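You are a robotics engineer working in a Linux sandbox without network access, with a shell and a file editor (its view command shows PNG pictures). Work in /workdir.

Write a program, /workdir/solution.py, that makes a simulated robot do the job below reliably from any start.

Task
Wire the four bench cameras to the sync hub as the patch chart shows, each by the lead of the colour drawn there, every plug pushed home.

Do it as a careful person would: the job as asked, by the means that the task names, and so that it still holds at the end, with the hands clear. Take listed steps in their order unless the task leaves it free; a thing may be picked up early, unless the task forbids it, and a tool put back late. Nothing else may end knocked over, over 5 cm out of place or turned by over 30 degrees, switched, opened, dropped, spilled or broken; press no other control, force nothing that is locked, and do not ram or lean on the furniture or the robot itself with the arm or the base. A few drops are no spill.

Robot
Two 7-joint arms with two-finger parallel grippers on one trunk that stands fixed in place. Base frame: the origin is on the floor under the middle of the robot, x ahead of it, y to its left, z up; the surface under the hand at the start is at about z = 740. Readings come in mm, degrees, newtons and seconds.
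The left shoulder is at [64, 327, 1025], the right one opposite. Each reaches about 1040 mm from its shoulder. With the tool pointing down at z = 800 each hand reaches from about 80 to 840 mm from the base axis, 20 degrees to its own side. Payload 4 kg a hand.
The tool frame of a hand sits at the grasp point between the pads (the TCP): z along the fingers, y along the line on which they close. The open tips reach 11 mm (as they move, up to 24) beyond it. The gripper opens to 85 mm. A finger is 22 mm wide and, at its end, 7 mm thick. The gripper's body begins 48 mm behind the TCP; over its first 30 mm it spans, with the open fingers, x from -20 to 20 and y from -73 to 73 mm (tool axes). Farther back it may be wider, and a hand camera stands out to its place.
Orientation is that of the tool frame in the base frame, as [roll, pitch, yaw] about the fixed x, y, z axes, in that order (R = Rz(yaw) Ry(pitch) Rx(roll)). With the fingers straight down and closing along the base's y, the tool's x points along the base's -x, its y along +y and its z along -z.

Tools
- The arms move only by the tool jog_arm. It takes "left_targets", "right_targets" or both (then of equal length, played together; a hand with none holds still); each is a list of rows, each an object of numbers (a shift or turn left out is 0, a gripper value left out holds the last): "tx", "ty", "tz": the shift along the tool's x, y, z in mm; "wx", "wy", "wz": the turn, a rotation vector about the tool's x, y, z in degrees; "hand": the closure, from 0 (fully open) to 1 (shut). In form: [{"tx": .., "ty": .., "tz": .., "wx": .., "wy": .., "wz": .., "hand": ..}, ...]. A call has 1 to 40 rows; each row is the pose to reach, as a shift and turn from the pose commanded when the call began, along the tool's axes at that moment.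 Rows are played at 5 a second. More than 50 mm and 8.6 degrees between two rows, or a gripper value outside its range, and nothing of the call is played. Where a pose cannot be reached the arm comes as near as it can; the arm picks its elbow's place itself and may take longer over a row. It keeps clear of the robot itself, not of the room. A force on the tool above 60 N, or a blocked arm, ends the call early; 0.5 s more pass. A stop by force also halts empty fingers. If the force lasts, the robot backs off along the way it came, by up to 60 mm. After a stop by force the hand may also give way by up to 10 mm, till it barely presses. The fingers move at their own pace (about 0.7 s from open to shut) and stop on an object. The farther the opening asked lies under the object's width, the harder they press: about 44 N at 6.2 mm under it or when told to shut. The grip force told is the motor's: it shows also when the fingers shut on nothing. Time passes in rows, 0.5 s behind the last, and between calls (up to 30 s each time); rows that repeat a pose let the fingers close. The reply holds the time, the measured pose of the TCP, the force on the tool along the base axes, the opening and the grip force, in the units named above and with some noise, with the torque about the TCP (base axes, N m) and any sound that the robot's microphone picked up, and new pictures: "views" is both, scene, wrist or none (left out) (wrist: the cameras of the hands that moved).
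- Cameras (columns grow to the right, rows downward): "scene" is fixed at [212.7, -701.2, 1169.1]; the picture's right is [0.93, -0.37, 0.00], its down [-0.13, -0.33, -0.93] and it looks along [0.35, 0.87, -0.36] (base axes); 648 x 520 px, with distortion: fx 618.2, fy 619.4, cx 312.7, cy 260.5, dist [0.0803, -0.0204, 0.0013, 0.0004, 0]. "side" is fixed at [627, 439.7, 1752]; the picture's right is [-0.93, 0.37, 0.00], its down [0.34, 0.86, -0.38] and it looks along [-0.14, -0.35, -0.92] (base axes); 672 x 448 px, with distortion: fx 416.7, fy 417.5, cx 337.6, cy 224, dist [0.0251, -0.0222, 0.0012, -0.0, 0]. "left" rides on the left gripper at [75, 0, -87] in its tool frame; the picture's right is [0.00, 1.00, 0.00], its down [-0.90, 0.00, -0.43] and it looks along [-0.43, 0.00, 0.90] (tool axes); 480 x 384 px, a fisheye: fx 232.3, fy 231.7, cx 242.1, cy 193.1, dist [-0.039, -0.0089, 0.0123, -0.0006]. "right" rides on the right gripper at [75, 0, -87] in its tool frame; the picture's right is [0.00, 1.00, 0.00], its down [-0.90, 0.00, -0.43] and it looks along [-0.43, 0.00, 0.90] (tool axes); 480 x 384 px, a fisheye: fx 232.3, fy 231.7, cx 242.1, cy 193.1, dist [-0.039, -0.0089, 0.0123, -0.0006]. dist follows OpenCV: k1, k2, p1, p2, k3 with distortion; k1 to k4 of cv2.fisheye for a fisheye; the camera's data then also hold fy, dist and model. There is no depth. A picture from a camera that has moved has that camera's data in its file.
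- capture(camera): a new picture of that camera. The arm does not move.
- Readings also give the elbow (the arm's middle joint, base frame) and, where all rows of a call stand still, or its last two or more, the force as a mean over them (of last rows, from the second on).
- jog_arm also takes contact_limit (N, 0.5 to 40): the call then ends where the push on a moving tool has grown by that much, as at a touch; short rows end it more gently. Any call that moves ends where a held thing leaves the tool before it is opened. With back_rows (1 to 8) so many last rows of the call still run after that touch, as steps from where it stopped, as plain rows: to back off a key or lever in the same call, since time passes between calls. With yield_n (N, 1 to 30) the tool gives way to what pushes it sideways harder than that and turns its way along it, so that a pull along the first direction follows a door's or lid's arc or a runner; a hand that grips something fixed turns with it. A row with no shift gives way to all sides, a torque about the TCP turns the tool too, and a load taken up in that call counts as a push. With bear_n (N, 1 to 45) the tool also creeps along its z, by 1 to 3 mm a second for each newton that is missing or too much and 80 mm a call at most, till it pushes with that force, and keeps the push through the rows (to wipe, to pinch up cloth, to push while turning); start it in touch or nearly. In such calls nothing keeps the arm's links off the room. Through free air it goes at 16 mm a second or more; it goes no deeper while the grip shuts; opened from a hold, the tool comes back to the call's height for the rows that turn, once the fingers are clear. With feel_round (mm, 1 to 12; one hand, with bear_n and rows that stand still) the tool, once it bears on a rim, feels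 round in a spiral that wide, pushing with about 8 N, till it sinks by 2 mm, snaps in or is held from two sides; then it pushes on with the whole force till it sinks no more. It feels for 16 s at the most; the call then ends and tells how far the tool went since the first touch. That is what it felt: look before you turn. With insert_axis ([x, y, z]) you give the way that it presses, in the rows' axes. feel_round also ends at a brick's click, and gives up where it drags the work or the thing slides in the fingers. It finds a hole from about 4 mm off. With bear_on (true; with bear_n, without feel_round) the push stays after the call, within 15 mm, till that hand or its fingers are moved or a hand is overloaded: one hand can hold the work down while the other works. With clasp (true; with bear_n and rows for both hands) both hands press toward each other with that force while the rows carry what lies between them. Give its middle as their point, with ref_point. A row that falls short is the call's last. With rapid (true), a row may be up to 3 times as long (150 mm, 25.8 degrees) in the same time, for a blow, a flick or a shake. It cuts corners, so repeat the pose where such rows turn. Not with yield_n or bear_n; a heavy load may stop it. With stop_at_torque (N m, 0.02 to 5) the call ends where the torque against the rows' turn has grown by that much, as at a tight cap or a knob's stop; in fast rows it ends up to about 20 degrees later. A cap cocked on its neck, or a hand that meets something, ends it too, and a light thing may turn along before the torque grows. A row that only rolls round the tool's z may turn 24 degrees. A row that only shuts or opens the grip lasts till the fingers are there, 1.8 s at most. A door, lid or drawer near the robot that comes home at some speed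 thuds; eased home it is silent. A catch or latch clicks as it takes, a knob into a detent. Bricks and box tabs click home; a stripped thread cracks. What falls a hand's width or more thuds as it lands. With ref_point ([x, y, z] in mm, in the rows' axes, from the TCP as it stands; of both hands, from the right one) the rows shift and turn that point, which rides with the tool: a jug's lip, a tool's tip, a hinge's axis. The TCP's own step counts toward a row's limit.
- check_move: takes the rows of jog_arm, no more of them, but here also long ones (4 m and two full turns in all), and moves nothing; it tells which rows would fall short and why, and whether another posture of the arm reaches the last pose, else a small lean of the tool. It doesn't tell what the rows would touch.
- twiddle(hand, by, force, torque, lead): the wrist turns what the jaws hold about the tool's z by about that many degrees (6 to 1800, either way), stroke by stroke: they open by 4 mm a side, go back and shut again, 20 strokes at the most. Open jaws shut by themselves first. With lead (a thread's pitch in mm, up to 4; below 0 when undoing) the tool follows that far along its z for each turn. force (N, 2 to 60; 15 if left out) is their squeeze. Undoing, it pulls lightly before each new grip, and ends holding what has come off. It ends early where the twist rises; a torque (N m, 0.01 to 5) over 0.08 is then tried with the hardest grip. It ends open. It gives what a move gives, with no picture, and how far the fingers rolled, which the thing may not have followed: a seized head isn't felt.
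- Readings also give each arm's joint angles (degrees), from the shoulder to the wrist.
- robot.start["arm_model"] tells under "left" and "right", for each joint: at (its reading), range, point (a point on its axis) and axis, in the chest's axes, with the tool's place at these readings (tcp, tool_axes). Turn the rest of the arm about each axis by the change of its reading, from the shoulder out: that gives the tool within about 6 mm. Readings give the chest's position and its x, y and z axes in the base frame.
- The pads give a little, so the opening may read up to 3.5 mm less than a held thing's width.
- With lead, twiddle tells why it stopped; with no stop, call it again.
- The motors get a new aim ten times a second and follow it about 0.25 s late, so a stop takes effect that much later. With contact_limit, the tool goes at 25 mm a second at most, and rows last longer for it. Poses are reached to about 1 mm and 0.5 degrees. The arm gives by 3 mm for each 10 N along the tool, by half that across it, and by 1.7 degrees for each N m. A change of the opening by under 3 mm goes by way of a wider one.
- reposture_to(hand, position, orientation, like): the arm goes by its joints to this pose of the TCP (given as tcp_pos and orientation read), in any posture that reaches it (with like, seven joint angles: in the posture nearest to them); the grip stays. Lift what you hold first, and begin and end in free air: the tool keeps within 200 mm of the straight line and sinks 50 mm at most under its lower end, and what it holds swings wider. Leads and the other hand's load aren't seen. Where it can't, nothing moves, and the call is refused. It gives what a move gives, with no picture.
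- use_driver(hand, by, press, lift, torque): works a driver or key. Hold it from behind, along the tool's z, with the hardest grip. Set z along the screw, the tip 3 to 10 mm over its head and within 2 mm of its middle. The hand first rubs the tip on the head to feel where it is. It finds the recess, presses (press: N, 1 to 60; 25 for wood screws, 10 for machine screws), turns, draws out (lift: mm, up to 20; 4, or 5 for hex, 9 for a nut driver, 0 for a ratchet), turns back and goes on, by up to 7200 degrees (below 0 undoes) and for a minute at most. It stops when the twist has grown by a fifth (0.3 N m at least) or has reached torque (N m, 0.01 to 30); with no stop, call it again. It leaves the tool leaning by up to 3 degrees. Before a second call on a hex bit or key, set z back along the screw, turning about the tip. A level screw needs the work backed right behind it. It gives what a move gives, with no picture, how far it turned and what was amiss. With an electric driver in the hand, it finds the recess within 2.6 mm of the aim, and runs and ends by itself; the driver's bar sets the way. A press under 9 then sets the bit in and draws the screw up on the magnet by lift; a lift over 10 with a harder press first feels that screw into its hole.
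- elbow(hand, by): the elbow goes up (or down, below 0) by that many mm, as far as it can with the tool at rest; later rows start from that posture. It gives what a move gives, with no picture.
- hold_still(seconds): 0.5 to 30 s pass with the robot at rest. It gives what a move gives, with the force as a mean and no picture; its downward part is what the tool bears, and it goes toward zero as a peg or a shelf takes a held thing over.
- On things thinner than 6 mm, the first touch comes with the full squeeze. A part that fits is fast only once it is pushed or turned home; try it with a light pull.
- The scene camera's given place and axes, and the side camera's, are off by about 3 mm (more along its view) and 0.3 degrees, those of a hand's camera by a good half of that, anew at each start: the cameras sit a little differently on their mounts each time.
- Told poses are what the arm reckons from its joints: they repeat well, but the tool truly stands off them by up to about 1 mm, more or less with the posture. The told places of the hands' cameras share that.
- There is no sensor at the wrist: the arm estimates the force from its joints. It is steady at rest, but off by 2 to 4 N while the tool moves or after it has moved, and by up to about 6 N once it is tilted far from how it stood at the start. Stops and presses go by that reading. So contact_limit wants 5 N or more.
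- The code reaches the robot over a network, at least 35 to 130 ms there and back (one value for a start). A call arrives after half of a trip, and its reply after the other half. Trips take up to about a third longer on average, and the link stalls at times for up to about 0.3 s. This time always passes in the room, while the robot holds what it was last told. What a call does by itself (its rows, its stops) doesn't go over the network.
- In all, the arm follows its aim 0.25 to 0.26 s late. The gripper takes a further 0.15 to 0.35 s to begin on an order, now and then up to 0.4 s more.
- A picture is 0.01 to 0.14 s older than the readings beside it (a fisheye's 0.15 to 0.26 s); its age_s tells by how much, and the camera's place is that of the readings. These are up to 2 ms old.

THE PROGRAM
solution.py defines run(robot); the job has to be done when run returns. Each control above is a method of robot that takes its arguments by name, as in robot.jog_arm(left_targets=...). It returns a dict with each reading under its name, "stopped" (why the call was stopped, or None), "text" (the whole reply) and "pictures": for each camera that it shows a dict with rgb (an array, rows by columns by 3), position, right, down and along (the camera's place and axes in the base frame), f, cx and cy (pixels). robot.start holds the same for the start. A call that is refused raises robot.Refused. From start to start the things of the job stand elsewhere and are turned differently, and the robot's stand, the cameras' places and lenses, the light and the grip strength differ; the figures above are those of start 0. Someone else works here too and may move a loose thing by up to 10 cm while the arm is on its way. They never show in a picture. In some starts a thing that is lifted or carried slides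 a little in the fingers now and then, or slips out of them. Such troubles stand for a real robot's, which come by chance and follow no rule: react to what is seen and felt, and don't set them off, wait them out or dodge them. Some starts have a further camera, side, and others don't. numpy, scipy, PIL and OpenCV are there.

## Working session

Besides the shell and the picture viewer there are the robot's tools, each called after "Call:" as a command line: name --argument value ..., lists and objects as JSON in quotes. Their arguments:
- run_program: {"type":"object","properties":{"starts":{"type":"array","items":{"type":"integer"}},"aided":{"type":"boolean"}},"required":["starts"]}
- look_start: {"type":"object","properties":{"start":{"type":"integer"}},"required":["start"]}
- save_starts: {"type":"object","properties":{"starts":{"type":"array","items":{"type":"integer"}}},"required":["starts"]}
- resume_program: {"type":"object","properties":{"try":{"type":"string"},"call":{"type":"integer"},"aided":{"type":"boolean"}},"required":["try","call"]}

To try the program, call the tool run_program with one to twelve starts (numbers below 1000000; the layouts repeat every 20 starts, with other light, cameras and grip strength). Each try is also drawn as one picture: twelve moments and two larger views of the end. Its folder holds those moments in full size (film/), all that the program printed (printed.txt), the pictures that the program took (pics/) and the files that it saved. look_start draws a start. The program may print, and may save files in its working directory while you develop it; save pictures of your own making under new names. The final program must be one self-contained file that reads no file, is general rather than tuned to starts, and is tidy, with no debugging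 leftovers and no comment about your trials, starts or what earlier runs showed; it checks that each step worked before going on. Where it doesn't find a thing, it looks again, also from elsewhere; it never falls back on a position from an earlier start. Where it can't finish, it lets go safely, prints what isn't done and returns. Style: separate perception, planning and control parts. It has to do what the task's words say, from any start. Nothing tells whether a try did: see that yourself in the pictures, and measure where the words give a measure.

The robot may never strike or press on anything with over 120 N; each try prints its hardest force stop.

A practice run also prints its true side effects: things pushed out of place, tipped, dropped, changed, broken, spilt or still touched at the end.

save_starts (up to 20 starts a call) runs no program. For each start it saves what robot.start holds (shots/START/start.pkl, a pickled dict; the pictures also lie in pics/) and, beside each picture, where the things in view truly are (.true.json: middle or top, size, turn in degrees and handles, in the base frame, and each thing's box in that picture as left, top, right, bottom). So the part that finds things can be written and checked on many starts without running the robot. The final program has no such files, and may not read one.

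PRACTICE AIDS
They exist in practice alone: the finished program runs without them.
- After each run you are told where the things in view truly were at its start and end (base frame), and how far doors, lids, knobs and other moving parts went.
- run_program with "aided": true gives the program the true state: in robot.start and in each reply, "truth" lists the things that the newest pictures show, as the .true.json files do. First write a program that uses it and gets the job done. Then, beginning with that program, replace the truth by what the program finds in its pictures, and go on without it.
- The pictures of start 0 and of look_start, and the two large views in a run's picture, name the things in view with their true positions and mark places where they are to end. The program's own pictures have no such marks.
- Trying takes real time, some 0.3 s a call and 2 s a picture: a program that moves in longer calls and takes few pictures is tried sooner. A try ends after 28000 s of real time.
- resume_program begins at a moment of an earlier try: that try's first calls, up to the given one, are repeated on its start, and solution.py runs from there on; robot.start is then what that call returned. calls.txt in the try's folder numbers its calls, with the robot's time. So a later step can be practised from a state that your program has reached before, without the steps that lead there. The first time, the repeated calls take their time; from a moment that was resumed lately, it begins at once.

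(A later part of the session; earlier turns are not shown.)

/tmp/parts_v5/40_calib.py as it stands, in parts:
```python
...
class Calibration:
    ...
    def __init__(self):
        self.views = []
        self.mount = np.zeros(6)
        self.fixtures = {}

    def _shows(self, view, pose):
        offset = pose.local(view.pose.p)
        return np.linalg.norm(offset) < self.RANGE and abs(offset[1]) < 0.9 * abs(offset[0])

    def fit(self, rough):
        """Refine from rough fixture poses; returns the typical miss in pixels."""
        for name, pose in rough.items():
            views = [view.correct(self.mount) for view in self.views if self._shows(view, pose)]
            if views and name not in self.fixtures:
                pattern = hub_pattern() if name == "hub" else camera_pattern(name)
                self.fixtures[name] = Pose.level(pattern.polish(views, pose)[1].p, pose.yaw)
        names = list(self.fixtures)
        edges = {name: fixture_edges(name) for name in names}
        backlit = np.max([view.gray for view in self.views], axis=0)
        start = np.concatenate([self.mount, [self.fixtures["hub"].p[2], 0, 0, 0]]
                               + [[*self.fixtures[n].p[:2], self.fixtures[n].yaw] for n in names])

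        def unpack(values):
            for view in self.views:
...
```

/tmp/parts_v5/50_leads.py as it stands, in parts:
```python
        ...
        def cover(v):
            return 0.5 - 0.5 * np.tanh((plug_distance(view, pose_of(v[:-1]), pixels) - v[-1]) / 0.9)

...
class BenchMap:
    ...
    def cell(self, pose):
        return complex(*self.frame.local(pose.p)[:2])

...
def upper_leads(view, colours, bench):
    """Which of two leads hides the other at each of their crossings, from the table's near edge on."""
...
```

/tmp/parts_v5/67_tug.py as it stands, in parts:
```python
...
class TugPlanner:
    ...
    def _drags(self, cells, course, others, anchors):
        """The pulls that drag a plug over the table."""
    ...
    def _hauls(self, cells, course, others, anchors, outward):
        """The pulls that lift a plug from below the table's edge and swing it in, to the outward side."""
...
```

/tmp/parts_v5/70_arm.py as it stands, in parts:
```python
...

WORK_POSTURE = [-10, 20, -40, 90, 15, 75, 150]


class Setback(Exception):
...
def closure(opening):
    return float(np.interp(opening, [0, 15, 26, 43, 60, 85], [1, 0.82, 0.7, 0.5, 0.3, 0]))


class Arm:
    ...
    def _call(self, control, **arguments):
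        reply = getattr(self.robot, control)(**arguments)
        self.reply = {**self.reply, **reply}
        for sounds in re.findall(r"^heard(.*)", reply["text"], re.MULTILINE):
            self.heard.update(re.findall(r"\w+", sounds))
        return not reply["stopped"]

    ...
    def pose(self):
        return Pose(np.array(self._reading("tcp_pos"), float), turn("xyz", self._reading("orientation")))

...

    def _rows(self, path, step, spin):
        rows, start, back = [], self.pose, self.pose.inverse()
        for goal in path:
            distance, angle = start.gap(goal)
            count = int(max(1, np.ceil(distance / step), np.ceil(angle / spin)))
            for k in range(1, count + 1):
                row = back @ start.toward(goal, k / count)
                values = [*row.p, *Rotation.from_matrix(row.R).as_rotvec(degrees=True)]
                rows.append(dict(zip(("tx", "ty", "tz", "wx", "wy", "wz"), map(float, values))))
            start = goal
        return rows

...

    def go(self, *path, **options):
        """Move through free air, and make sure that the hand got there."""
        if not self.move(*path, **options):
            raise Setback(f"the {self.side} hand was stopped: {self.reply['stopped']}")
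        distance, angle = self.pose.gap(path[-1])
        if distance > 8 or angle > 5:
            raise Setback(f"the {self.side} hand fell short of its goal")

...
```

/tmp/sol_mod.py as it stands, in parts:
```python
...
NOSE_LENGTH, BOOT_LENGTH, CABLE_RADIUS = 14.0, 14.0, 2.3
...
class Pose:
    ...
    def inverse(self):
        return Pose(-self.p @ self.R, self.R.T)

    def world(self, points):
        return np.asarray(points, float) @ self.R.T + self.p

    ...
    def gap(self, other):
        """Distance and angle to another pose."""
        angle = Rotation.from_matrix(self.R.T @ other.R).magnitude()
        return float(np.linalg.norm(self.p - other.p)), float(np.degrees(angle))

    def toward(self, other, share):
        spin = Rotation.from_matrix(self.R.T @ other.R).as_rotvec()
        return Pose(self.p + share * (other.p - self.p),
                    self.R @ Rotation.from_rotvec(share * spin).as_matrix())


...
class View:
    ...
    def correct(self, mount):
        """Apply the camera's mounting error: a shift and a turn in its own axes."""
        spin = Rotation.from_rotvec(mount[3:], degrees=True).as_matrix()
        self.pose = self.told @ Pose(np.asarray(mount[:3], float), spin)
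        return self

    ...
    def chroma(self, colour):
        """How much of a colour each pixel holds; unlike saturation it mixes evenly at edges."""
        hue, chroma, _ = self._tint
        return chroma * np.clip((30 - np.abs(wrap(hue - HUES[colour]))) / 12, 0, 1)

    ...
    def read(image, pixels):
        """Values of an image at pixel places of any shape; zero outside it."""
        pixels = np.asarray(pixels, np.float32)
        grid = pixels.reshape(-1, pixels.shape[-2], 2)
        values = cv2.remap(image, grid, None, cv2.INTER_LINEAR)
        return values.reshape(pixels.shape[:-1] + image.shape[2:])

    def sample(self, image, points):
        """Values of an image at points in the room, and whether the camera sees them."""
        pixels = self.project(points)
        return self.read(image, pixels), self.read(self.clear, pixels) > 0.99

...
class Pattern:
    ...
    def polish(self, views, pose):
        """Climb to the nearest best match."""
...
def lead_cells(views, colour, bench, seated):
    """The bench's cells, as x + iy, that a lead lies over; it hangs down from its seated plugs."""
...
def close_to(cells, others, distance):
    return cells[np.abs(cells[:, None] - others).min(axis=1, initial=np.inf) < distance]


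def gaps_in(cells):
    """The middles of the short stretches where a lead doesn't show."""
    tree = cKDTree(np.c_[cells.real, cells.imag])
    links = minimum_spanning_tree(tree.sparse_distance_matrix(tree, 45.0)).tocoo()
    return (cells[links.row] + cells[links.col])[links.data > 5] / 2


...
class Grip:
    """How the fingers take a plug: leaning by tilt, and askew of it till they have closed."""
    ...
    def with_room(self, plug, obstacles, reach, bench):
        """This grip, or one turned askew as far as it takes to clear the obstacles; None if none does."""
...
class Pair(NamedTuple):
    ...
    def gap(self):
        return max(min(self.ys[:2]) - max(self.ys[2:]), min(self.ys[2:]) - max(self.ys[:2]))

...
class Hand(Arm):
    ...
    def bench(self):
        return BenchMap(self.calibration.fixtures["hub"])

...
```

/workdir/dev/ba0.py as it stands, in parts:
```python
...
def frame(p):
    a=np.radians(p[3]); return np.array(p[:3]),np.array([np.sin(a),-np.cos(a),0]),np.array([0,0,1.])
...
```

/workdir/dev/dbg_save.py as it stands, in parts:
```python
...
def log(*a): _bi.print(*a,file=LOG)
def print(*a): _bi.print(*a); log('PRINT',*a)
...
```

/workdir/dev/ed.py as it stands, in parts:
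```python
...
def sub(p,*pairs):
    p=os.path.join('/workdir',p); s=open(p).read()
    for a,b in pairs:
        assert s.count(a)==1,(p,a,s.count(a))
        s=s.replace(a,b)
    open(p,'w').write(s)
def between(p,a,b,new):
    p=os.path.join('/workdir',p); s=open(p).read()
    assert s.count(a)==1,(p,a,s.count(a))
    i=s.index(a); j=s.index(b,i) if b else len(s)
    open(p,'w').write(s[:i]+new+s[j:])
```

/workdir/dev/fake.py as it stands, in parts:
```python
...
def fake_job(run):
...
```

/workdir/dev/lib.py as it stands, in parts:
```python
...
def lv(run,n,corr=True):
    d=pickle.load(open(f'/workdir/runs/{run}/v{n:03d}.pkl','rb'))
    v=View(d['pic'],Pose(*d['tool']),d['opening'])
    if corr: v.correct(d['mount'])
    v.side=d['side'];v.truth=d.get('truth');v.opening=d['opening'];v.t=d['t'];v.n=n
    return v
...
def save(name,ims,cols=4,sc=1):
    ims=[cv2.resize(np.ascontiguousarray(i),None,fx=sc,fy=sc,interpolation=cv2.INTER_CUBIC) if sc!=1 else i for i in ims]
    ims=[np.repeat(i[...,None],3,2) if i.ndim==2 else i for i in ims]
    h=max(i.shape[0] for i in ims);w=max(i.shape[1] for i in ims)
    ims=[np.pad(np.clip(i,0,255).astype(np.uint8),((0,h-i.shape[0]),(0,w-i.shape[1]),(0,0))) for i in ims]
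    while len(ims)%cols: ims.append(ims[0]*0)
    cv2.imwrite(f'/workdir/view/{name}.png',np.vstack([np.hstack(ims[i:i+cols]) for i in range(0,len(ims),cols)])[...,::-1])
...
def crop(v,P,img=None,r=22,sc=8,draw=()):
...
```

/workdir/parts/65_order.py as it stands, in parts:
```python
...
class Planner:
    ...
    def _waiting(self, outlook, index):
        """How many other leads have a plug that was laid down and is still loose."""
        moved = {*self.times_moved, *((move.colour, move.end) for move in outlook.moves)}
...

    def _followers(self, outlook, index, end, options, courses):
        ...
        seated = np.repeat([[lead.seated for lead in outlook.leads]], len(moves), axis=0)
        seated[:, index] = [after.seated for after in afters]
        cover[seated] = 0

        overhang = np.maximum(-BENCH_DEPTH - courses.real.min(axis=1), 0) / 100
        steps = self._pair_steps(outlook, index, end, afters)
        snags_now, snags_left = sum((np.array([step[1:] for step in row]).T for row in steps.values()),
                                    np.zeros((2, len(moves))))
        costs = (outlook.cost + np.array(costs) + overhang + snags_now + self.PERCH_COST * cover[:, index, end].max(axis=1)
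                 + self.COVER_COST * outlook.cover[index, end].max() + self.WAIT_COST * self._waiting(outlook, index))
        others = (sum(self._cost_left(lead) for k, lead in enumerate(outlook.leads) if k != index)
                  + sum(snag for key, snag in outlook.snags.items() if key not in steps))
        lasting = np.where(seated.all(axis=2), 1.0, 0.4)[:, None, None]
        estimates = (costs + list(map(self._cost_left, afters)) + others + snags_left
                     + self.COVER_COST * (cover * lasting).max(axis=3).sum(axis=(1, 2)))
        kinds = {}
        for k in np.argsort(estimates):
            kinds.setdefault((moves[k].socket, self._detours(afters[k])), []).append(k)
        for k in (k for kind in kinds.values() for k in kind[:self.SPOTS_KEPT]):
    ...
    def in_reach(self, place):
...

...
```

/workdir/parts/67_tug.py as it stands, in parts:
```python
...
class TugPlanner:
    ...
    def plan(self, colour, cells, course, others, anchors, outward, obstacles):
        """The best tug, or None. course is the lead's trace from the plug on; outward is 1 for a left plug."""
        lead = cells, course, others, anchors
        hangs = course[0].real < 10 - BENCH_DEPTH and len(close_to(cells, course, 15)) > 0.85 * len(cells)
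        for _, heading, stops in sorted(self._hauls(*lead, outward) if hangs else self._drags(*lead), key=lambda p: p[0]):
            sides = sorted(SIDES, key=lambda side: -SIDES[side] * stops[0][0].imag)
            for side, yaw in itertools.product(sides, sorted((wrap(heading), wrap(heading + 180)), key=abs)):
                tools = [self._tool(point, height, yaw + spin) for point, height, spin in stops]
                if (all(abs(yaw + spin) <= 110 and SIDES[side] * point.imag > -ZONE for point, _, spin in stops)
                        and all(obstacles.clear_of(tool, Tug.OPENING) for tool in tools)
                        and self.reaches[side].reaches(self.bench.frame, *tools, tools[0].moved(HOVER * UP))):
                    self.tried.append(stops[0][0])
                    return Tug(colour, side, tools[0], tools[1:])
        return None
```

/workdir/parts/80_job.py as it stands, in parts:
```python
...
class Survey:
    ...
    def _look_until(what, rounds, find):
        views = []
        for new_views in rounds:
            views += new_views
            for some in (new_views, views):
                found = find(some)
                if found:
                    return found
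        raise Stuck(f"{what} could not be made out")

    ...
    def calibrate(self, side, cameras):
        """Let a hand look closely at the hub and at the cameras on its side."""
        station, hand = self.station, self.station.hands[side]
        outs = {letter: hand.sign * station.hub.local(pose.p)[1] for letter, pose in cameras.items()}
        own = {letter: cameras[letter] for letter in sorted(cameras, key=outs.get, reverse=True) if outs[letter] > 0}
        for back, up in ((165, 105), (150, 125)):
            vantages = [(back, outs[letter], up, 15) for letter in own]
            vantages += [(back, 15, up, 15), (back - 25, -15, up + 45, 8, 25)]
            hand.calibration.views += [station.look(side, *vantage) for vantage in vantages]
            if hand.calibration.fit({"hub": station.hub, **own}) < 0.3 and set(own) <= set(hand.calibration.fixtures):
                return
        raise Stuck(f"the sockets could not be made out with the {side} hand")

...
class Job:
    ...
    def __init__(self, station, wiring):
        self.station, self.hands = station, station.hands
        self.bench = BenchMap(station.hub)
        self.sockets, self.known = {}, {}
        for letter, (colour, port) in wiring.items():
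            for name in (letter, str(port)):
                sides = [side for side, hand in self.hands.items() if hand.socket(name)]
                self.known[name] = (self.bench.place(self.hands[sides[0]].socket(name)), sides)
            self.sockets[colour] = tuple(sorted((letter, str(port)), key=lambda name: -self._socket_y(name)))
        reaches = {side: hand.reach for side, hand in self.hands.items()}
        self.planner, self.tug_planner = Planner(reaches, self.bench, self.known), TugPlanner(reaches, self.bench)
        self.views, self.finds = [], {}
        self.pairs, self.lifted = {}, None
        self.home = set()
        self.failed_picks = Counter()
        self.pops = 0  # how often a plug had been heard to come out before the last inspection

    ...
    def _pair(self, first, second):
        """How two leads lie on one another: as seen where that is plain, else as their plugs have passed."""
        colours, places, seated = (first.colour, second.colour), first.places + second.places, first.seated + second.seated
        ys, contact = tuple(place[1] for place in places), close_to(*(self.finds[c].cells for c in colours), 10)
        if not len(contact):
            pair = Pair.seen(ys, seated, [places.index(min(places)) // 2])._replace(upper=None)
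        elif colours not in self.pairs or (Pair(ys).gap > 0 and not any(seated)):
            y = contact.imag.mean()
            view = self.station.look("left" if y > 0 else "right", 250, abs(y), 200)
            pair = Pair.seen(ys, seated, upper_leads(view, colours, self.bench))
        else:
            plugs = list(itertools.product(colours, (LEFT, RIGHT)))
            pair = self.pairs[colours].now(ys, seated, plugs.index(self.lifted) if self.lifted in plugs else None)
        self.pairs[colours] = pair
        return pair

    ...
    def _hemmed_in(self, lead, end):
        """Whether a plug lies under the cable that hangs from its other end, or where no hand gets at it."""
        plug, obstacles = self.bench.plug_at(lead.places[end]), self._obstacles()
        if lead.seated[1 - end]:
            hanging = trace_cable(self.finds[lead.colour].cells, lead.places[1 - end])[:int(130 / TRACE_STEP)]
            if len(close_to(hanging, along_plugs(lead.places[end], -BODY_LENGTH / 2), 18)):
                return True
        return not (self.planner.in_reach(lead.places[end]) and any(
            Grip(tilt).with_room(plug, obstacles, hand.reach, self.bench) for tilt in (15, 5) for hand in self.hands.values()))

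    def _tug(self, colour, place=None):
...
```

```bash
cd /workdir; cat parts/30_fixtures.py parts/50_leads.py
```

```text
# ======================================================================================
# Perception: the hub, the cameras and the chart
# ======================================================================================


class Sketch:
    """A drawing of a flat face: u runs to the right and v up the face, from its origin."""

    STEP = 0.5

    def __init__(self, u_range, v_range, shade):
        self.u0, self.v1 = u_range[0], v_range[1]
        size = (int(np.ptp(v_range) / self.STEP), int(np.ptp(u_range) / self.STEP))
        self.image = np.full(size, shade, np.float32)

    def _patch(self, u, v, width, height):
        col = round((u - width / 2 - self.u0) / self.STEP)
        row = round((self.v1 - v - height / 2) / self.STEP)
        return self.image[max(row, 0):row + round(height / self.STEP),
                          max(col, 0):col + round(width / self.STEP)]

    def box(self, u, v, width, height, shade):
        self._patch(u, v, width, height)[:] = shade

    def glyph(self, char, u, v, height, shade):
        canvas = np.zeros((160, 160), np.uint8)
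        cv2.putText(canvas, char, (30, 125), cv2.FONT_HERSHEY_SIMPLEX, 4, 255, 18)
        x, y, w, h = cv2.boundingRect(canvas)
        patch = self._patch(u, v, height * (0.9 if char.isalpha() else w / h * 0.92), height)
        ink = cv2.resize(canvas[y:y + h, x:x + w], patch.shape[::-1], interpolation=cv2.INTER_AREA)
        patch += ink / 255.0 * (shade - patch)


class Pattern:
    """The look of a fixture, whose frame has x into its front, y to the left and z up.

    Each face is (sketch, x and z of its origin, its lean back from upright).
    """

    def __init__(self, faces, step):
        self.step = step
        rows, profile = [], []
        for sketch, (x, z), lean in faces:
            blurred = cv2.GaussianBlur(sketch.image, None, 0.5 * step / Sketch.STEP)
            stride = round(step / Sketch.STEP)
            rows.append(blurred[stride // 2::stride, stride // 2::stride])
            v = sketch.v1 - (np.arange(len(rows[-1])) + 0.5) * step
            a = np.radians(lean)
            profile.append(np.stack([x + v * np.sin(a), 0 * v, z + v * np.cos(a)], axis=1))
        self.image, self.profile = np.vstack(rows), np.vstack(profile)
        self.first_y = -faces[0][0].u0 - step / 2

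    def points(self, pose, extra=0):
        """The pattern's points at a pose, with so many more columns to each side."""
        columns = np.arange(-extra, self.image.shape[1] + extra)
        ys = self.first_y - columns * self.step
        return pose.world(self.profile[:, None] + ys[None, :, None] * np.array([0, 1.0, 0]))

    def match(self, views, pose, extra=0):
        """Correlation with the pictures for each sideways shift of the pose, left to right."""
        points = self.points(pose, extra)
        ones = np.ones_like(self.image)
        total, weight = 0.0, 0.0
        for view in views:
            shade, seen = view.sample(view.gray, points)
            seen = seen.astype(np.float32)
            shade = np.log(shade + 20) * seen
            n, sx, sxx, st, stt, sxt = (
                cv2.matchTemplate(a, b, cv2.TM_CCORR)[0].astype(float) for a, b in
                ((seen, ones), (shade, ones), (shade ** 2, ones), (seen, self.image),
                 (seen, self.image ** 2), (shade, self.image)))
            n = np.maximum(n, 1.0)
            spread = np.abs((sxx - sx * sx / n + 1e-3 * n) * (stt - st * st / n + 1e-4 * n))
            share = (n / self.image.size) ** 2
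            total = total + share * (sxt - sx * st / n) / np.sqrt(spread + 1e-9)
            weight = weight + share
        return total / np.maximum(weight, 0.7)

    def search(self, views, around, depth, width, yaws, count=1):
        """The best matches, as (score, pose), within a depth and a width of a pose."""
        extra = int(width / self.step)
        found = []
        for yaw in yaws:
            for x in np.arange(-depth, depth + 0.1, self.step):
                line = Pose.level(around.world([x, 0, 0]), around.yaw + yaw)
                scores = self.match(views, line, extra)
                peaks = np.flatnonzero(scores == ndimage.maximum_filter1d(scores, 15))
                for k in peaks[np.argsort(-scores[peaks])[:count]]:
                    found.append((scores[k], line.shifted(y=(extra - k) * self.step)))
        best = []
        for score, pose in sorted(found, key=lambda f: -f[0]):
            if len(best) < count and all(pose.gap(b)[0] > 50 for _, b in best):
                best.append((score, pose))
        return sorted((self.polish(views, pose) for _, pose in best), key=lambda f: -f[0])

    def polish(self, views, pose):
        """Climb to the nearest best match."""
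        best = self.match(views, pose)[0]
        for size in (1.0, 0.5, 0.25):
            moves = np.vstack([np.eye(3), -np.eye(3)]) * size * [self.step, self.step, 2.0]
            for _ in range(12):
                trials = [Pose.level(pose.world([x, y, 0]), pose.yaw + a) for x, y, a in moves]
                scores = [self.match(views, trial)[0] for trial in trials]
                if max(scores) <= best:
                    break
                best, pose = max(scores), trials[int(np.argmax(scores))]
        return best, pose


def port_offset(port, pitch=PORT_PITCH):
    """How far a port lies to the right of the middle of its row."""
    return (port - (PORT_COUNT + 1) / 2) * pitch


def hub_pattern():
    top, front = Sketch((-105, 105), (2, 86), 1.0), Sketch((-105, 105), (-18, 27), 0.8)
    top.box(-3, 59, 184, 32, 0.62)
    for port in range(1, PORT_COUNT + 1):
        u = port_offset(port)
        top.glyph(str(port), u, 16.5, 22, 0.15)
        front.glyph(str(port), u, 17.7, 13.5, 0.15)
        front.box(u, 0, *PORT_SIZE, 0.1)
    return Pattern([(top, (0, 28), 90), (front, (0, 0), 0)], 3.0)


def camera_pattern(letter=None):
    """A camera's base, with one letter or with a blend of all."""
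    faces = []
    for v_range, origin, lean, v, height in (((0, 36), (0, 21), 90, 16.5, 21.5),
                                             ((-40, 20), (0, 0), 0, -25, 16)):
        sketches = [Sketch((-28, 28), v_range, 0.0) for _ in letter or LETTERS]
        for sketch, char in zip(sketches, letter or LETTERS):
            sketch.glyph(char, 0, v, height, 1.0)
        sketch.image = np.mean([s.image for s in sketches], axis=0)
        faces.append((sketch, origin, lean))
    front = faces[1][0]
    front.box(0, 0, *FRAME_OUTER, 1.0)
    front.box(0, 0, *FRAME_INNER, 0.1)
    return Pattern(faces, 1.0 if letter else 2.0)


CHART_LEAN, CHART_Z, CHART_PORT_PITCH = 30.0, TABLE_Z + 157.0, 47.2
CHART_BOXES = (-151.5, -50.5, 50.5, 151.5)


def chart_pattern():
    """The chart's boxes, without its wiring; the origin is the middle of its row of ports."""
    sheet = Sketch((-204, 204), (-68, 196), 1.0)
    sheet.box(0, -22.5, 302, 69, 0.72)
    for port in range(1, PORT_COUNT + 1):
        u = port_offset(port, CHART_PORT_PITCH)
        sheet.box(u, -1, 21, 14, 0.25)
        sheet.glyph(str(port), u, -23, 25, 0.1)
    for u in CHART_BOXES:
        sheet.box(u, 150.5, 84, 65, 0.1)
        sheet.box(u, 159, 30, 34, 0.55)
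        sheet.box(u, 130, 70, 10, 0.45)
    return Pattern([(sheet, (0, 0), CHART_LEAN)], 4.0)


def chart_letter_pattern(letter):
    box = Sketch((-30, 30), (139, 181), 0.0)
    box.glyph(letter, 0, 159, 36, 1.0)
    return Pattern([(box, (0, 0), CHART_LEAN)], 2.0)


def assign_letters(views, poses, pattern_of):
    """Give each pose one of the letters; returns the poses by letter and the worst match."""
    patterns = [pattern_of(letter) for letter in LETTERS]
    scores = np.array([[max(pattern.match(views, pose.shifted(x=x), 2).max() for x in (-1.5, 0, 1.5))
                        for pattern in patterns] for pose in poses])
    rows, cols = linear_sum_assignment(-scores)
    return {LETTERS[c]: poses[r] for r, c in zip(rows, cols)}, scores[rows, cols].min()



# ======================================================================================
# Perception: the leads
# ======================================================================================

TRACE_STEP = 5.0


def plug_pieces():
    """Convex pieces of a plug's coloured part: body, boot and the start of the cable."""
    angles = np.radians(np.arange(0, 360, 30))
    ring = np.stack([0 * angles, np.cos(angles), np.sin(angles)], axis=1)

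    def cone(x0, r0, x1, r1):
        return np.vstack([ring * r0 + [x0, 0, 0], ring * r1 + [x1, 0, 0]])

    half, bevel = np.array([BODY_LENGTH, BODY_WIDTH, BODY_HEIGHT]) / 2, 1.0
    body = np.vstack([box_corners(*[(-h, h) for h in half - bevel * (1 - axis)]) for axis in np.eye(3)])
    end = -BODY_LENGTH - BOOT_LENGTH
    return [body - [half[0], 0, 0], cone(-BODY_LENGTH, 4.8, end, 3.0),
            cone(end, CABLE_RADIUS, end - 8, CABLE_RADIUS)]


PLUG_PIECES = plug_pieces()
PLUG_FRONT = Edges.of([([0, -4, BODY_HEIGHT / 2], [0, 4, BODY_HEIGHT / 2], [-1, 0, 0])], 1.0)


def plug_distance(view, pose, pixels, pieces=None):
    """How many pixels lie between each pixel and a plug's outline; below zero inside it."""
    distances = []
    for piece in pieces or PLUG_PIECES:
        corners = view.project(pose.world(piece))
        hull = corners[cv2.convexHull(corners.astype(np.float32), returnPoints=False)[:, 0]]
        normals = unit(np.roll(hull, -1, axis=0) - hull)[:, ::-1] * [1, -1]
        distances.append((pixels @ normals.T - (hull * normals).sum(axis=1)).max(axis=-1))
    return np.min(distances, axis=0)


def plug_window(view, pose, rim):
    """The pixels of a box that holds a plug with a rim of so many mm, and that rim in pixels."""
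    corners = view.project(pose.world(np.vstack(PLUG_PIECES)))
    rim = max(2.0, rim * view.focal[0] / np.linalg.norm(pose.p - view.pose.p))
    low, high = np.floor(corners.min(axis=0) - rim), np.ceil(corners.max(axis=0) + rim)
    return np.stack(np.meshgrid(np.arange(low[0], high[0] + 1), np.arange(low[1], high[1] + 1)), axis=-1), rim


def match_plug(view, mask, pose, slack=0):
    """How well a colour mask fills a plug's outline and leaves its rim free, at best within so
    many pixels; returns that and the shift in pixels."""
    pixels, rim = plug_window(view, pose, 5.0)
    distance = plug_distance(view, pose, pixels)
    inside, around = distance < 0, (distance > 0.5) & (distance < rim + 0.5)
    weights = (inside / max(inside.sum(), 1) - around / around.sum()).astype(np.float32)
    size = np.array(weights.shape[::-1]) + 2 * slack
    window = cv2.warpAffine(mask, np.c_[np.eye(2), slack - pixels[0, 0]], tuple(size))
    _, score, _, place = cv2.minMaxLoc(cv2.matchTemplate(window, weights, cv2.TM_CCORR))
    return score, np.array(place, float) - slack


def shows_plug(views, colour, pose):
    """Whether a picture shows a plug of a colour at about a pose."""
    return any(match_plug(view, view.mask(colour) * view.clear, pose.shifted(x=x), 1)[0] > 0.4
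               for view in views for x in (0, -6) if np.linalg.norm(view.pose.p - pose.p) < 560)


def fit_plug(view, colour, pose_of, values, stiffness=0.02):
    """Adjust the values that give a plug's pose till its outline fits the picture.

    Returns the values and how well the two then overlap, from 0 to 1.
    """
    mask, first = view.mask(colour), np.array(values, float)
    open_to_view = view.inside * (view.other_leads(colour) < 0.15)
    fitted = np.r_[first, 0.0]
    for _ in range(2):
        pose = pose_of(fitted[:-1])
        pixels, rim = plug_window(view, pose, 4.0)
        near = plug_distance(view, pose, pixels, PLUG_PIECES[:2]) < rim
        pixels = pixels[near & (view.read(open_to_view, pixels) > 0.5)]
        if len(pixels) < 0.5 * near.sum():
            return first, 0.0
        seen = view.read(mask, pixels)

        def cover(v):
            return 0.5 - 0.5 * np.tanh((plug_distance(view, pose_of(v[:-1]), pixels) - v[-1]) / 0.9)

        fitted = least_squares(lambda v: np.r_[cover(v) - seen, (v[:-1] - first) * stiffness, v[-1]],
                               fitted, loss="soft_l1", f_scale=0.3, ftol=1e-4).x
    drawn = cover(fitted)
    return fitted[:-1], float(np.minimum(drawn, seen).sum() / np.maximum(drawn, seen).sum())


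def plug_advance(view, colour, pose):
    """How far ahead of a pose the picture shows a plug's front edge; None if it shows none."""
    edge = Sighting(view, view.chroma(colour), PLUG_FRONT, pose, 10)
    if edge.share < 0.6:
        return None
    here, ahead = np.median(edge.misses(pose)), np.median(edge.misses(pose.shifted(x=1)))
    return float(here / (here - ahead))


def along_strip(view, mask, pose, xs, half_width, height=0.0):
    """For places along a plug's axis, how many mm of a mask show within so far to its sides."""
    x, y = np.meshgrid(xs, np.arange(-half_width, half_width + 1))
    return view.sample(mask, pose.world(np.stack([x, y, 0 * x + height], axis=-1)))[0].sum(axis=0)


def plug_cover(view, colour, pose):
    """From 0 to 1: how much of a colour lies where the fingers would take a plug."""
    area = along_strip(view, view.mask(colour), pose, np.arange(-36, 12), 17).sum()
    return float(np.clip((area - 20) / 80, 0, 1))


def leads_across(view, colour, pose, half_width):
    """The places along a plug's body and nose where another lead shows so near to its axis."""
    xs = np.arange(-BODY_LENGTH - 1, NOSE_LENGTH)
    return xs[along_strip(view, view.other_leads(colour), pose, xs, half_width, BODY_HEIGHT / 2 + CABLE_RADIUS) > 1.5]


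class BenchMap:
    """The part of the table in front of the fixtures; a place on it is (x, y, yaw) from the hub."""

    STEP = 2.0

    def __init__(self, hub):
        self.frame = Pose.level([*hub.p[:2], hub.p[2] - SOCKET_HEIGHT], hub.yaw)
        self.cells = np.arange(-400, -1, self.STEP)[:, None] + 1j * np.arange(-590, 591, self.STEP)

    def place(self, pose):
        return tuple(map(round, [*self.frame.local(pose.p)[:2], wrap(pose.yaw - self.frame.yaw)]))

    def cell(self, pose):
        return complex(*self.frame.local(pose.p)[:2])

    def plug_at(self, place, height=BODY_HEIGHT / 2):
        return self.frame @ Pose.level([*place[:2], height], place[2])

    def points(self, height):
        return self.frame.world(np.stack(np.broadcast_arrays(self.cells.real, self.cells.imag, height), axis=-1))


def lead_cells(views, colour, bench, seated):
    """The bench's cells, as x + iy, that a lead lies over; it hangs down from its seated plugs."""
    from_sockets = [np.abs(bench.cells - bench.cell(pose)) for pose in seated]
    nearest = np.min(from_sockets + [np.full(bench.cells.shape, np.inf)], axis=0)
    points = bench.points(np.interp(nearest, [55, 175], [SOCKET_HEIGHT, CABLE_RADIUS]))
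    amounts, seen = np.array([view.sample(view.chroma(colour), points) for view in views]).swapaxes(0, 1)
    best = np.argmax(seen / [np.linalg.norm(points - view.pose.p, axis=-1) for view in views], axis=0)
    amount = np.choose(best, amounts * seen).astype(np.float32)
    pieces, _ = ndimage.label(ndimage.white_tophat(amount, 25) > 0.08, np.ones((3, 3)))
    return bench.cells[(pieces > 0) & (np.bincount(pieces.ravel())[pieces] > 30)]


def spread_over(cells, count):
    """So many of the cells, as far apart as can be."""
    chosen, distances = [], np.full(len(cells), np.inf)
    for _ in range(count):
        chosen.append(cells[distances.argmax()])
        distances = np.minimum(distances, np.abs(cells - chosen[-1]))
    return np.array(chosen)


def close_to(cells, others, distance):
    return cells[np.abs(cells[:, None] - others).min(axis=1, initial=np.inf) < distance]


def gaps_in(cells):
    """The middles of the short stretches where a lead doesn't show."""
    tree = cKDTree(np.c_[cells.real, cells.imag])
    links = minimum_spanning_tree(tree.sparse_distance_matrix(tree, 45.0)).tocoo()
    return (cells[links.row] + cells[links.col])[links.data > 5] / 2


def upper_leads(view, colours, bench):
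    """Which of two leads hides the other at each of their crossings, from the table's near edge on."""
    cells = [lead_cells([view], colour, bench, []) for colour in colours]
    if not all(map(len, cells)):
        return []
    hidden = [(gap.real, upper) for upper in (0, 1) for gap in close_to(gaps_in(cells[1 - upper]), cells[upper], 5)]
    return [upper for _, upper in sorted(hidden)]


def trace_cable(cells, place):
    """Points TRACE_STEP apart along a lead from the front of a plug at a place, as far as it shows."""
    heading, bends = np.radians(place[2] + 180), np.radians(np.arange(-40, 41, 4))
    course = list(complex(*place[:2]) + np.exp(1j * heading) * np.arange(0, BODY_LENGTH + BOOT_LENGTH, TRACE_STEP))
    for _ in range(int(LEAD_LENGTH / TRACE_STEP) - len(course)):
        ahead = (cells - course[-1]) * np.exp(-1j * (heading + bends))[:, None]
        on_line = np.exp(-(ahead.imag / 3) ** 2) * (ahead.real > 0) * np.clip(1.3 - ahead.real / 30, 0, 1)
        support = on_line.sum(axis=1) * np.cos(bends)
        if support.max() < 1:
            break
        heading += bends[support.argmax()]
        course.append(course[-1] + TRACE_STEP * np.exp(1j * heading))
    return np.array(course)


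def rear_place(cells):
    """A place from which to trace a lead that shows neither plug: just short of its rearmost bit."""
    rear = cells[cells.real.argmin()]
    return rear.real, rear.imag + BODY_LENGTH + BOOT_LENGTH, 90


def cable_offset(view, colour, pose):
    """How far to the left of a pose's axis the nearest cable of a colour runs; None if none does."""
    ys = np.arange(-20, 21)
    across = along_strip(view, view.mask(colour), pose @ Pose.level([0, 0, 0], 90), ys, 6) > 7
    strands, count = ndimage.label(across)
    return min((ys[strands == k + 1].mean() for k in range(count)), key=abs, default=None)


def find_plugs(view, colour, bench, seated=()):
    """The plugs of one colour that lie on the table, as (score, pose), best first."""
    mask = view.mask(colour) * view.clear
    for pose in seated:
        pixels = view.project(pose.world(np.vstack(PLUG_PIECES)))
        cv2.fillConvexPoly(mask, cv2.convexHull(pixels.astype(np.int32)), 0.0)
    points = bench.points(BODY_HEIGHT / 2)
    thickness = ndimage.distance_transform_edt(view.read(mask, view.project(points)) > 0.5) * bench.STEP
    thickness *= (np.linalg.norm(points - view.pose.p, axis=-1) < 560) & (bench.cells.real > -BENCH_DEPTH - 12)

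    def cable_behind(pose):
        return np.minimum(along_strip(view, mask, pose, np.arange(-60, -32), 12, -3.0) / 2, 1).mean()

    found = []
    for _ in range(6):
        cell = np.unravel_index(thickness.argmax(), thickness.shape)
        if thickness[cell] < 5.0:
            break
        middle = points[cell]
        thickness[np.linalg.norm(points - middle, axis=-1) < 20] = 0
        slack = int(12 * view.focal[0] / np.linalg.norm(middle - view.pose.p)) + 1
        poses = [Pose.level(middle, yaw).shifted(x=BODY_LENGTH / 2) for yaw in range(-180, 180, 12)]
        (score, shift), pose = max(((match_plug(view, mask, pose, slack), pose) for pose in poses),
                                   key=lambda trial: trial[0][0] + 0.3 * cable_behind(trial[1]))
        if score < 0.5:
            continue
        per_mm = view.project(middle + np.eye(3)[:2]) - view.project(middle)
        guess = [*(pose.p[:2] + np.linalg.solve(per_mm.T, shift)), pose.yaw]
        (x, y, yaw), overlap = fit_plug(view, colour, lambda v: Pose.level([*v[:2], middle[2]], v[2]), guess)
        if overlap > 0.7:
            found.append((overlap, Pose.level([x, y, middle[2]], yaw)))
    return distinct_plugs(found)


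def distinct_plugs(found):
    """Of finds, as (score, pose), the best of each group that lies on one spot."""
    kept = []
    for score, pose in sorted(found, key=lambda f: -f[0]):
        middle = pose.shifted(x=-BODY_LENGTH / 2)
        if all(middle.gap(other.shifted(x=-BODY_LENGTH / 2))[0] > 14 for _, other in kept):
            kept.append((score, pose))
    return kept
```

```bash
cd /workdir/dev; cat > t40.py <<'E'
from fake import *
for f in sorted(glob.glob('../runs/01[469]_start*/log.txt')+glob.glob('../runs/020_start*/log.txt')):
    run=f.split('/')[2]; job=None
    for l in open(f):
        if l.startswith('SCENE'): break
        if l.startswith('UPPER'):
            job=job or fake_job(run); w=l.split(); v=lv(run,int(w[1])); cols=w[2:4]
            cells=[lead_cells([v],c,job.bench,[]) for c in cols]
            h=sorted((g.real,g.imag,cols[u][0]) for u in (0,1) for g in close_to(gaps_in(cells[1-u]),cells[u],5))
            print(int(run.split('start')[1])%20,run[9:],cols[0][0]+cols[1][0],*[f'{c}({x:.0f},{y:.0f})' for x,y,c in h])
E
python3 t40.py | sort -n -k1,1 -k3,3 | awk '{k=$1" "$3; $1="";$3=""; a[k]=a[k]" |"$0} END{for(k in a) print k":"a[k]}' | sort -n | cut -c1-230
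```

```text
0 yb: | 100  y(-223,-69) | 40  y(-226,-69)
1 rb: | 101  r(-235,-149) b(-145,-144) | 41  r(-236,-147) b(-146,-142) | 61  r(-235,-147) b(-146,-143) | 81  r(-237,-147) b(-148,-142)
1 yb: | 101  b(-244,-57) y(-120,-46) | 41  b(-245,-55) y(-122,-44) | 61  b(-244,-55) y(-122,-45) | 81  b(-245,-55) y(-122,-43)
1 yr: | 41  | 61 
2 yb: | 102  | 62 
3 rb: | 43  | 83 
3 yb: | 43  y(-229,-95) y(-174,-88) | 83  y(-229,-95) y(-174,-88)
4 yg: | 104  y(-280,154) g(-190,174) | 44  g(-190,176) | 64  y(-278,157) g(-188,176) | 84  y(-279,156) g(-190,174) y(-190,174)
5 rb: | 105  | 45 
5 yb: | 105  b(-253,-29) b(-143,-46) | 45  b(-253,-29) b(-142,-47)
6 rb: | 106  b(-296,-155) r(-219,-159) | 46  r(-219,-159) | 66  b(-295,-155) r(-217,-159) | 86  b(-299,-157) r(-224,-157)
6 yb: | 106  b(-208,-29) | 46  b(-208,-29) | 66  b(-206,-29) | 86  b(-213,-31)
7 yg: | 47  | 87 
9 rb: | 109  r(-286,-145) b(-149,-157) | 49  b(-148,-155) | 69  r(-286,-146) b(-146,-155) | 89  r(-285,-146) b(-147,-158)
10 yb: | 110  b(-222,84)
10 yg: | 110 
12 rb: | 112  r(-268,-198) b(-162,-166) | 52  r(-272,-195) b(-166,-165) | 72  r(-270,-196) b(-160,-164) | 92  r(-270,-201) b(-162,-167)
12 yb: | 112  b(-290,-78) b(-190,-75) | 52  b(-191,-75) | 72  b(-289,-74) b(-188,-73) | 92  b(-290,-79) b(-188,-78)
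13 yb: | 113  b(-208,-79) b(-121,4) | 73  b(-208,-80) b(-119,2)
14 yg: | 74  y(-223,196)
15 yb: | 75  | 95 
16 yb: | 56  y(-206,95) y(-129,95) | 96  y(-206,96) y(-131,96)
16 yg: | 56  g(-190,228) | 96  g(-190,228)
17 rb: | 57  r(-273,-161) b(-159,-113) | 77  r(-272,-161) b(-159,-114) | 97  r(-274,-163) b(-158,-113)
18 yb: | 78  b(-274,-56) y(-159,10) | 98  b(-276,-57) y(-161,10)
18 yg: | 78  | 98 
19 rb: | 59  | 99 
19 yg: | 59  | 99 
```

```bash
cd /workdir/dev; cat > /tmp/e.py <<'E'
from ed import *
sub('parts/50_leads.py',
('"""The middles of the short stretches where a lead doesn\'t show."""','"""The short stretches where a lead doesn\'t show, as (length, middle)."""'),
("    return (cells[links.row] + cells[links.col])[links.data > 5] / 2\n","    return [gap for gap in zip(links.data, (cells[links.row] + cells[links.col]) / 2) if gap[0] > 5]\n"),
("""    hidden = [(gap.real, upper) for upper in (0, 1) for gap in close_to(gaps_in(cells[1 - upper]), cells[upper], 5)]
    return [upper for _, upper in sorted(hidden)]
""","""    gaps = [(length, middle, upper) for upper in (0, 1) for length, middle in gaps_in(cells[1 - upper])
            if np.abs(cells[upper] - middle).min() < 5]
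    crossings = [(middle.real, upper) for length, middle, upper in gaps
                 if not any(other[0] > length and abs(other[1] - middle) < 12 for other in gaps)]
    return [upper for _, upper in sorted(crossings)]
"""))
sub('parts/40_calib.py',
("        self.views = []\n",""),
("def fit(self, rough):","def fit(self, views, rough):"),
("""            views = [view.correct(self.mount) for view in self.views if self._shows(view, pose)]
            if views and name""","""            near = [view.correct(self.mount) for view in views if self._shows(view, pose)]
            if near and name"""),
("pattern.polish(views, pose)","pattern.polish(near, pose)"))
p='/workdir/parts/40_calib.py'; s=open(p).read().replace('self.views','views'); open(p,'w').write(s)
sub('parts/80_job.py',
("        for back, up in ((165, 105), (150, 125)):\n","        views = []\n        for back, up in ((165, 105), (150, 125)):\n"),
("            hand.calibration.views += [station.look","            views += [station.look"),
("""            if hand.calibration.fit({"hub": station.hub, **own}) < 0.3 and set(own) <= set(hand.calibration.fixtures):
""","""            miss = hand.calibration.fit(views, {"hub": station.hub, **own})
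            if miss < 0.3 and set(own) <= set(hand.calibration.fixtures):
"""))
between('parts/70_arm.py',"    def _rows(self, path, step, spin):","    def go(self,",'''    def _steps(self, path, step, spin):
        """Poses along a path, no more than a step and a spin apart."""
        poses = []
        for start, goal in zip((self.pose, *path), path):
            distance, angle = start.gap(goal)
            count = int(max(1, np.ceil(distance / step), np.ceil(angle / spin)))
            poses += [start.toward(goal, k / count) for k in range(1, count + 1)]
        return poses

    def _row(self, pose, opening):
        change = self.pose.inverse() @ pose
        values = [*change.p, *Rotation.from_matrix(change.R).as_rotvec(degrees=True)]
        row = dict(zip(("tx", "ty", "tz", "wx", "wy", "wz"), map(float, values)))
        return row if opening is None else {**row, "hand": closure(opening)}

    def _play(self, rows, **options):
        return self._call("jog_arm", **{f"{self.side}_targets": rows}, **options)

    def move(self, *path, step=40.0, spin=8.0, opening=None, rest=0, **options):
        """Go through the poses and stay for so many rows; returns whether nothing stopped the hand."""
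        poses = self._steps(path, step, spin)
        poses += poses[-1:] * rest
        return all(self._play([self._row(pose, opening) for pose in poses[k:k + MOST_ROWS]], **options)
                   for k in range(0, len(poses), MOST_ROWS))

''')
sub('parts/70_arm.py',("75, 150]\n","75, 150]\nMOST_ROWS = 40\n"))
E
cat ed.py; PYTHONPATH=. python3 /tmp/e.py; sed -n '/def _steps/,/def settle/p' ../parts/70_arm.py | tail -14; python3 - <<'E'
from fake import *
for f in sorted(glob.glob('../runs/01[69]_start*/log.txt')+glob.glob('../runs/020_start*/log.txt')):
    run=f.split('/')[2]; job=None
    for l in open(f):
        if l.startswith('UPPER'):
            job=job or fake_job(run); w=l.split(); r=[w[2+k][0] for k in upper_leads(lv(run,int(w[1])),w[2:4],job.bench)]
            if r!=re.findall(r"'(.)'",l): print(run,l.strip(),r)
E
awk 'length>120{print FILENAME":"FNR}' ../parts/*.py
```

```text
import os
def sub(p,*pairs):
    p=os.path.join('/workdir',p); s=open(p).read()
    for a,b in pairs:
        assert s.count(a)==1,(p,a,s.count(a))
        s=s.replace(a,b)
    open(p,'w').write(s)
def between(p,a,b,new):
    p=os.path.join('/workdir',p); s=open(p).read()
    assert s.count(a)==1,(p,a,s.count(a))
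    i=s.index(a); j=s.index(b,i) if b else len(s)
    open(p,'w').write(s[:i]+new+s[j:])
        poses = self._steps(path, step, spin)
        poses += poses[-1:] * rest
        return all(self._play([self._row(pose, opening) for pose in poses[k:k + MOST_ROWS]], **options)
                   for k in range(0, len(poses), MOST_ROWS))

    def go(self, *path, **options):
        """Move through free air, and make sure that the hand got there."""
        if not self.move(*path, **options):
            raise Setback(f"the {self.side} hand was stopped: {self.reply['stopped']}")
        distance, angle = self.pose.gap(path[-1])
        if distance > 8 or angle > 5:
            raise Setback(f"the {self.side} hand fell short of its goal")

    def settle(self, goal, tolerance=1.0):
../parts/65_order.py:238
../parts/67_tug.py:93
../parts/80_job.py:216
../parts/80_job.py:242
```

```bash
cd /workdir/dev; grep UPPER ../runs/019_start84/log.txt; python3 - <<'E'
from fake import *
ims=[]
for run,n in (('019_start84',None),('020_start104',None)):
    n=[int(l.split()[1]) for l in open(f'../runs/{run}/log.txt') if l.startswith('UPPER')][0]
    job=fake_job(run); v=lv(run,n); cells=[lead_cells([v],c,job.bench,[]) for c in ('yellow','green')]
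    print([[(round(l,1),m) for l,m in gaps_in(c)] for c in cells])
    P=job.bench.frame.world([-190,174,4]); ims+=[crop(v,P,r=14),crop(v,P,v.chroma('yellow')*600,r=14),crop(v,P,v.chroma('green')*600,r=14)]
save('a',ims,6)
E
```

```text
UPPER 17 yellow green ['y', 'y', 'g']
UPPER 24 yellow green ['y', 'g']
[[(np.float64(5.7), np.complex128(-190+174j))], [(np.float64(12.8), np.complex128(-279+156j)), (np.float64(5.7), np.complex128(-190+174j))]]
[[(np.float64(5.7), np.complex128(-190+174j))], [(np.float64(11.3), np.complex128(-280+154j))]]
```

View /workdir/view/a.png

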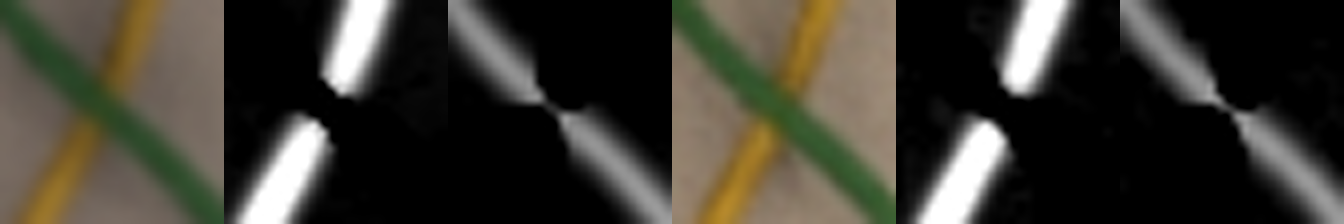

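```bash
cd /workdir/dev; cp /tmp/parts_v5/50_leads.py ../parts/50_leads.py; cat > /tmp/e.py <<'E'
from ed import *
sub('parts/50_leads.py',
("""    cells = [lead_cells([view], colour, bench, []) for colour in colours]
""","""    def shown(lead, cell):
        return view.sample(view.chroma(colours[lead]), bench.frame.world([[cell.real, cell.imag, CABLE_RADIUS]]))[0]

    cells = [lead_cells([view], colour, bench, []) for colour in colours]
"""),
("cells[upper], 5)]\n","cells[upper], 5)\n              if shown(upper, gap) >= shown(1 - upper, gap)]\n"))
sub('parts/65_order.py',
("""        costs = (outlook.cost + np.array(costs) + overhang + snags_now + self.PERCH_COST * cover[:, index, end].max(axis=1)
                 + self.COVER_COST * outlook.cover[index, end].max() + self.WAIT_COST * self._waiting(outlook, index))
""","""        costs = (outlook.cost + np.array(costs) + overhang + snags_now + self.WAIT_COST * self._waiting(outlook, index)
                 + self.COVER_COST * outlook.cover[index, end].max()
                 + self.PERCH_COST * cover[:, index, end].max(axis=1))
"""))
sub('parts/67_tug.py',
("""        for _, heading, stops in sorted(self._hauls(*lead, outward) if hangs else self._drags(*lead), key=lambda p: p[0]):
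""","""        pulls = self._hauls(*lead, outward) if hangs else self._drags(*lead)
        for _, heading, stops in sorted(pulls, key=lambda pull: pull[0]):
"""))
sub('parts/80_job.py',
("""        colours, places, seated = (first.colour, second.colour), first.places + second.places, first.seated + second.seated
""","""        colours = first.colour, second.colour
        places, seated = first.places + second.places, first.seated + second.seated
"""),
("""        return not (self.planner.in_reach(lead.places[end]) and any(
            Grip(tilt).with_room(plug, obstacles, hand.reach, self.bench) for tilt in (15, 5) for hand in self.hands.values()))
""","""        grips = (Grip(tilt).with_room(plug, obstacles, hand.reach, self.bench)
                 for tilt in (15, 5) for hand in self.hands.values())
        return not (self.planner.in_reach(lead.places[end]) and any(grips))
"""))
E
PYTHONPATH=. python3 /tmp/e.py; python3 - <<'E'
from fake import *
for f in sorted(glob.glob('../runs/01[69]_start*/log.txt')+glob.glob('../runs/020_start*/log.txt')):
    run=f.split('/')[2]; job=None
    for l in open(f):
        if l.startswith('UPPER'):
            job=job or fake_job(run); w=l.split(); r=[w[2+k][0] for k in upper_leads(lv(run,int(w[1])),w[2:4],job.bench)]
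            if r!=re.findall(r"'(.)'",l): print(run,l.strip(),r)
E
awk 'length>120{print FILENAME":"FNR}' ../parts/*.py; ./build.sh dev/dbg_save.py
```

```text
019_start84 UPPER 17 yellow green ['y', 'y', 'g'] ['y', 'g']
019_start86 UPPER 34 yellow red ['r', 'r'] ['r']
019_start86 UPPER 35 yellow blue ['b'] []
019_start86 UPPER 42 yellow red ['r', 'r'] ['r']
020_start110 UPPER 17 yellow blue ['b'] []
2163 solution.py
```

```bash
cd /workdir/dev; cat > /tmp/e.py <<'E'
from ed import *
between('parts/50_leads.py',"    hidden = [(gap.real, upper)","    return [upper for _, upper in sorted(hidden)]",
"""    gaps = [close_to(gaps_in(cells[1 - upper]), cells[upper], 5) for upper in (0, 1)]
    hidden = [(gap.real, upper) for upper in (0, 1) for gap in gaps[upper]
              if not len(close_to(gaps[1 - upper], gap, 8)) or shown(upper, gap) > shown(1 - upper, gap)]
""")
E
PYTHONPATH=. python3 /tmp/e.py; python3 - <<'E'
from fake import *
for f in sorted(glob.glob('../runs/01[69]_start*/log.txt')+glob.glob('../runs/020_start*/log.txt')):
    run=f.split('/')[2]; job=None
    for l in open(f):
        if l.startswith('UPPER'):
            job=job or fake_job(run); w=l.split(); r=[w[2+k][0] for k in upper_leads(lv(run,int(w[1])),w[2:4],job.bench)]
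            if r!=re.findall(r"'(.)'",l): print(run,l.strip(),r)
E
./build.sh dev/dbg_save.py; cp -r ../parts /tmp/parts_v6
```

```text
019_start84 UPPER 17 yellow green ['y', 'y', 'g'] ['y', 'g']
2164 solution.py
```

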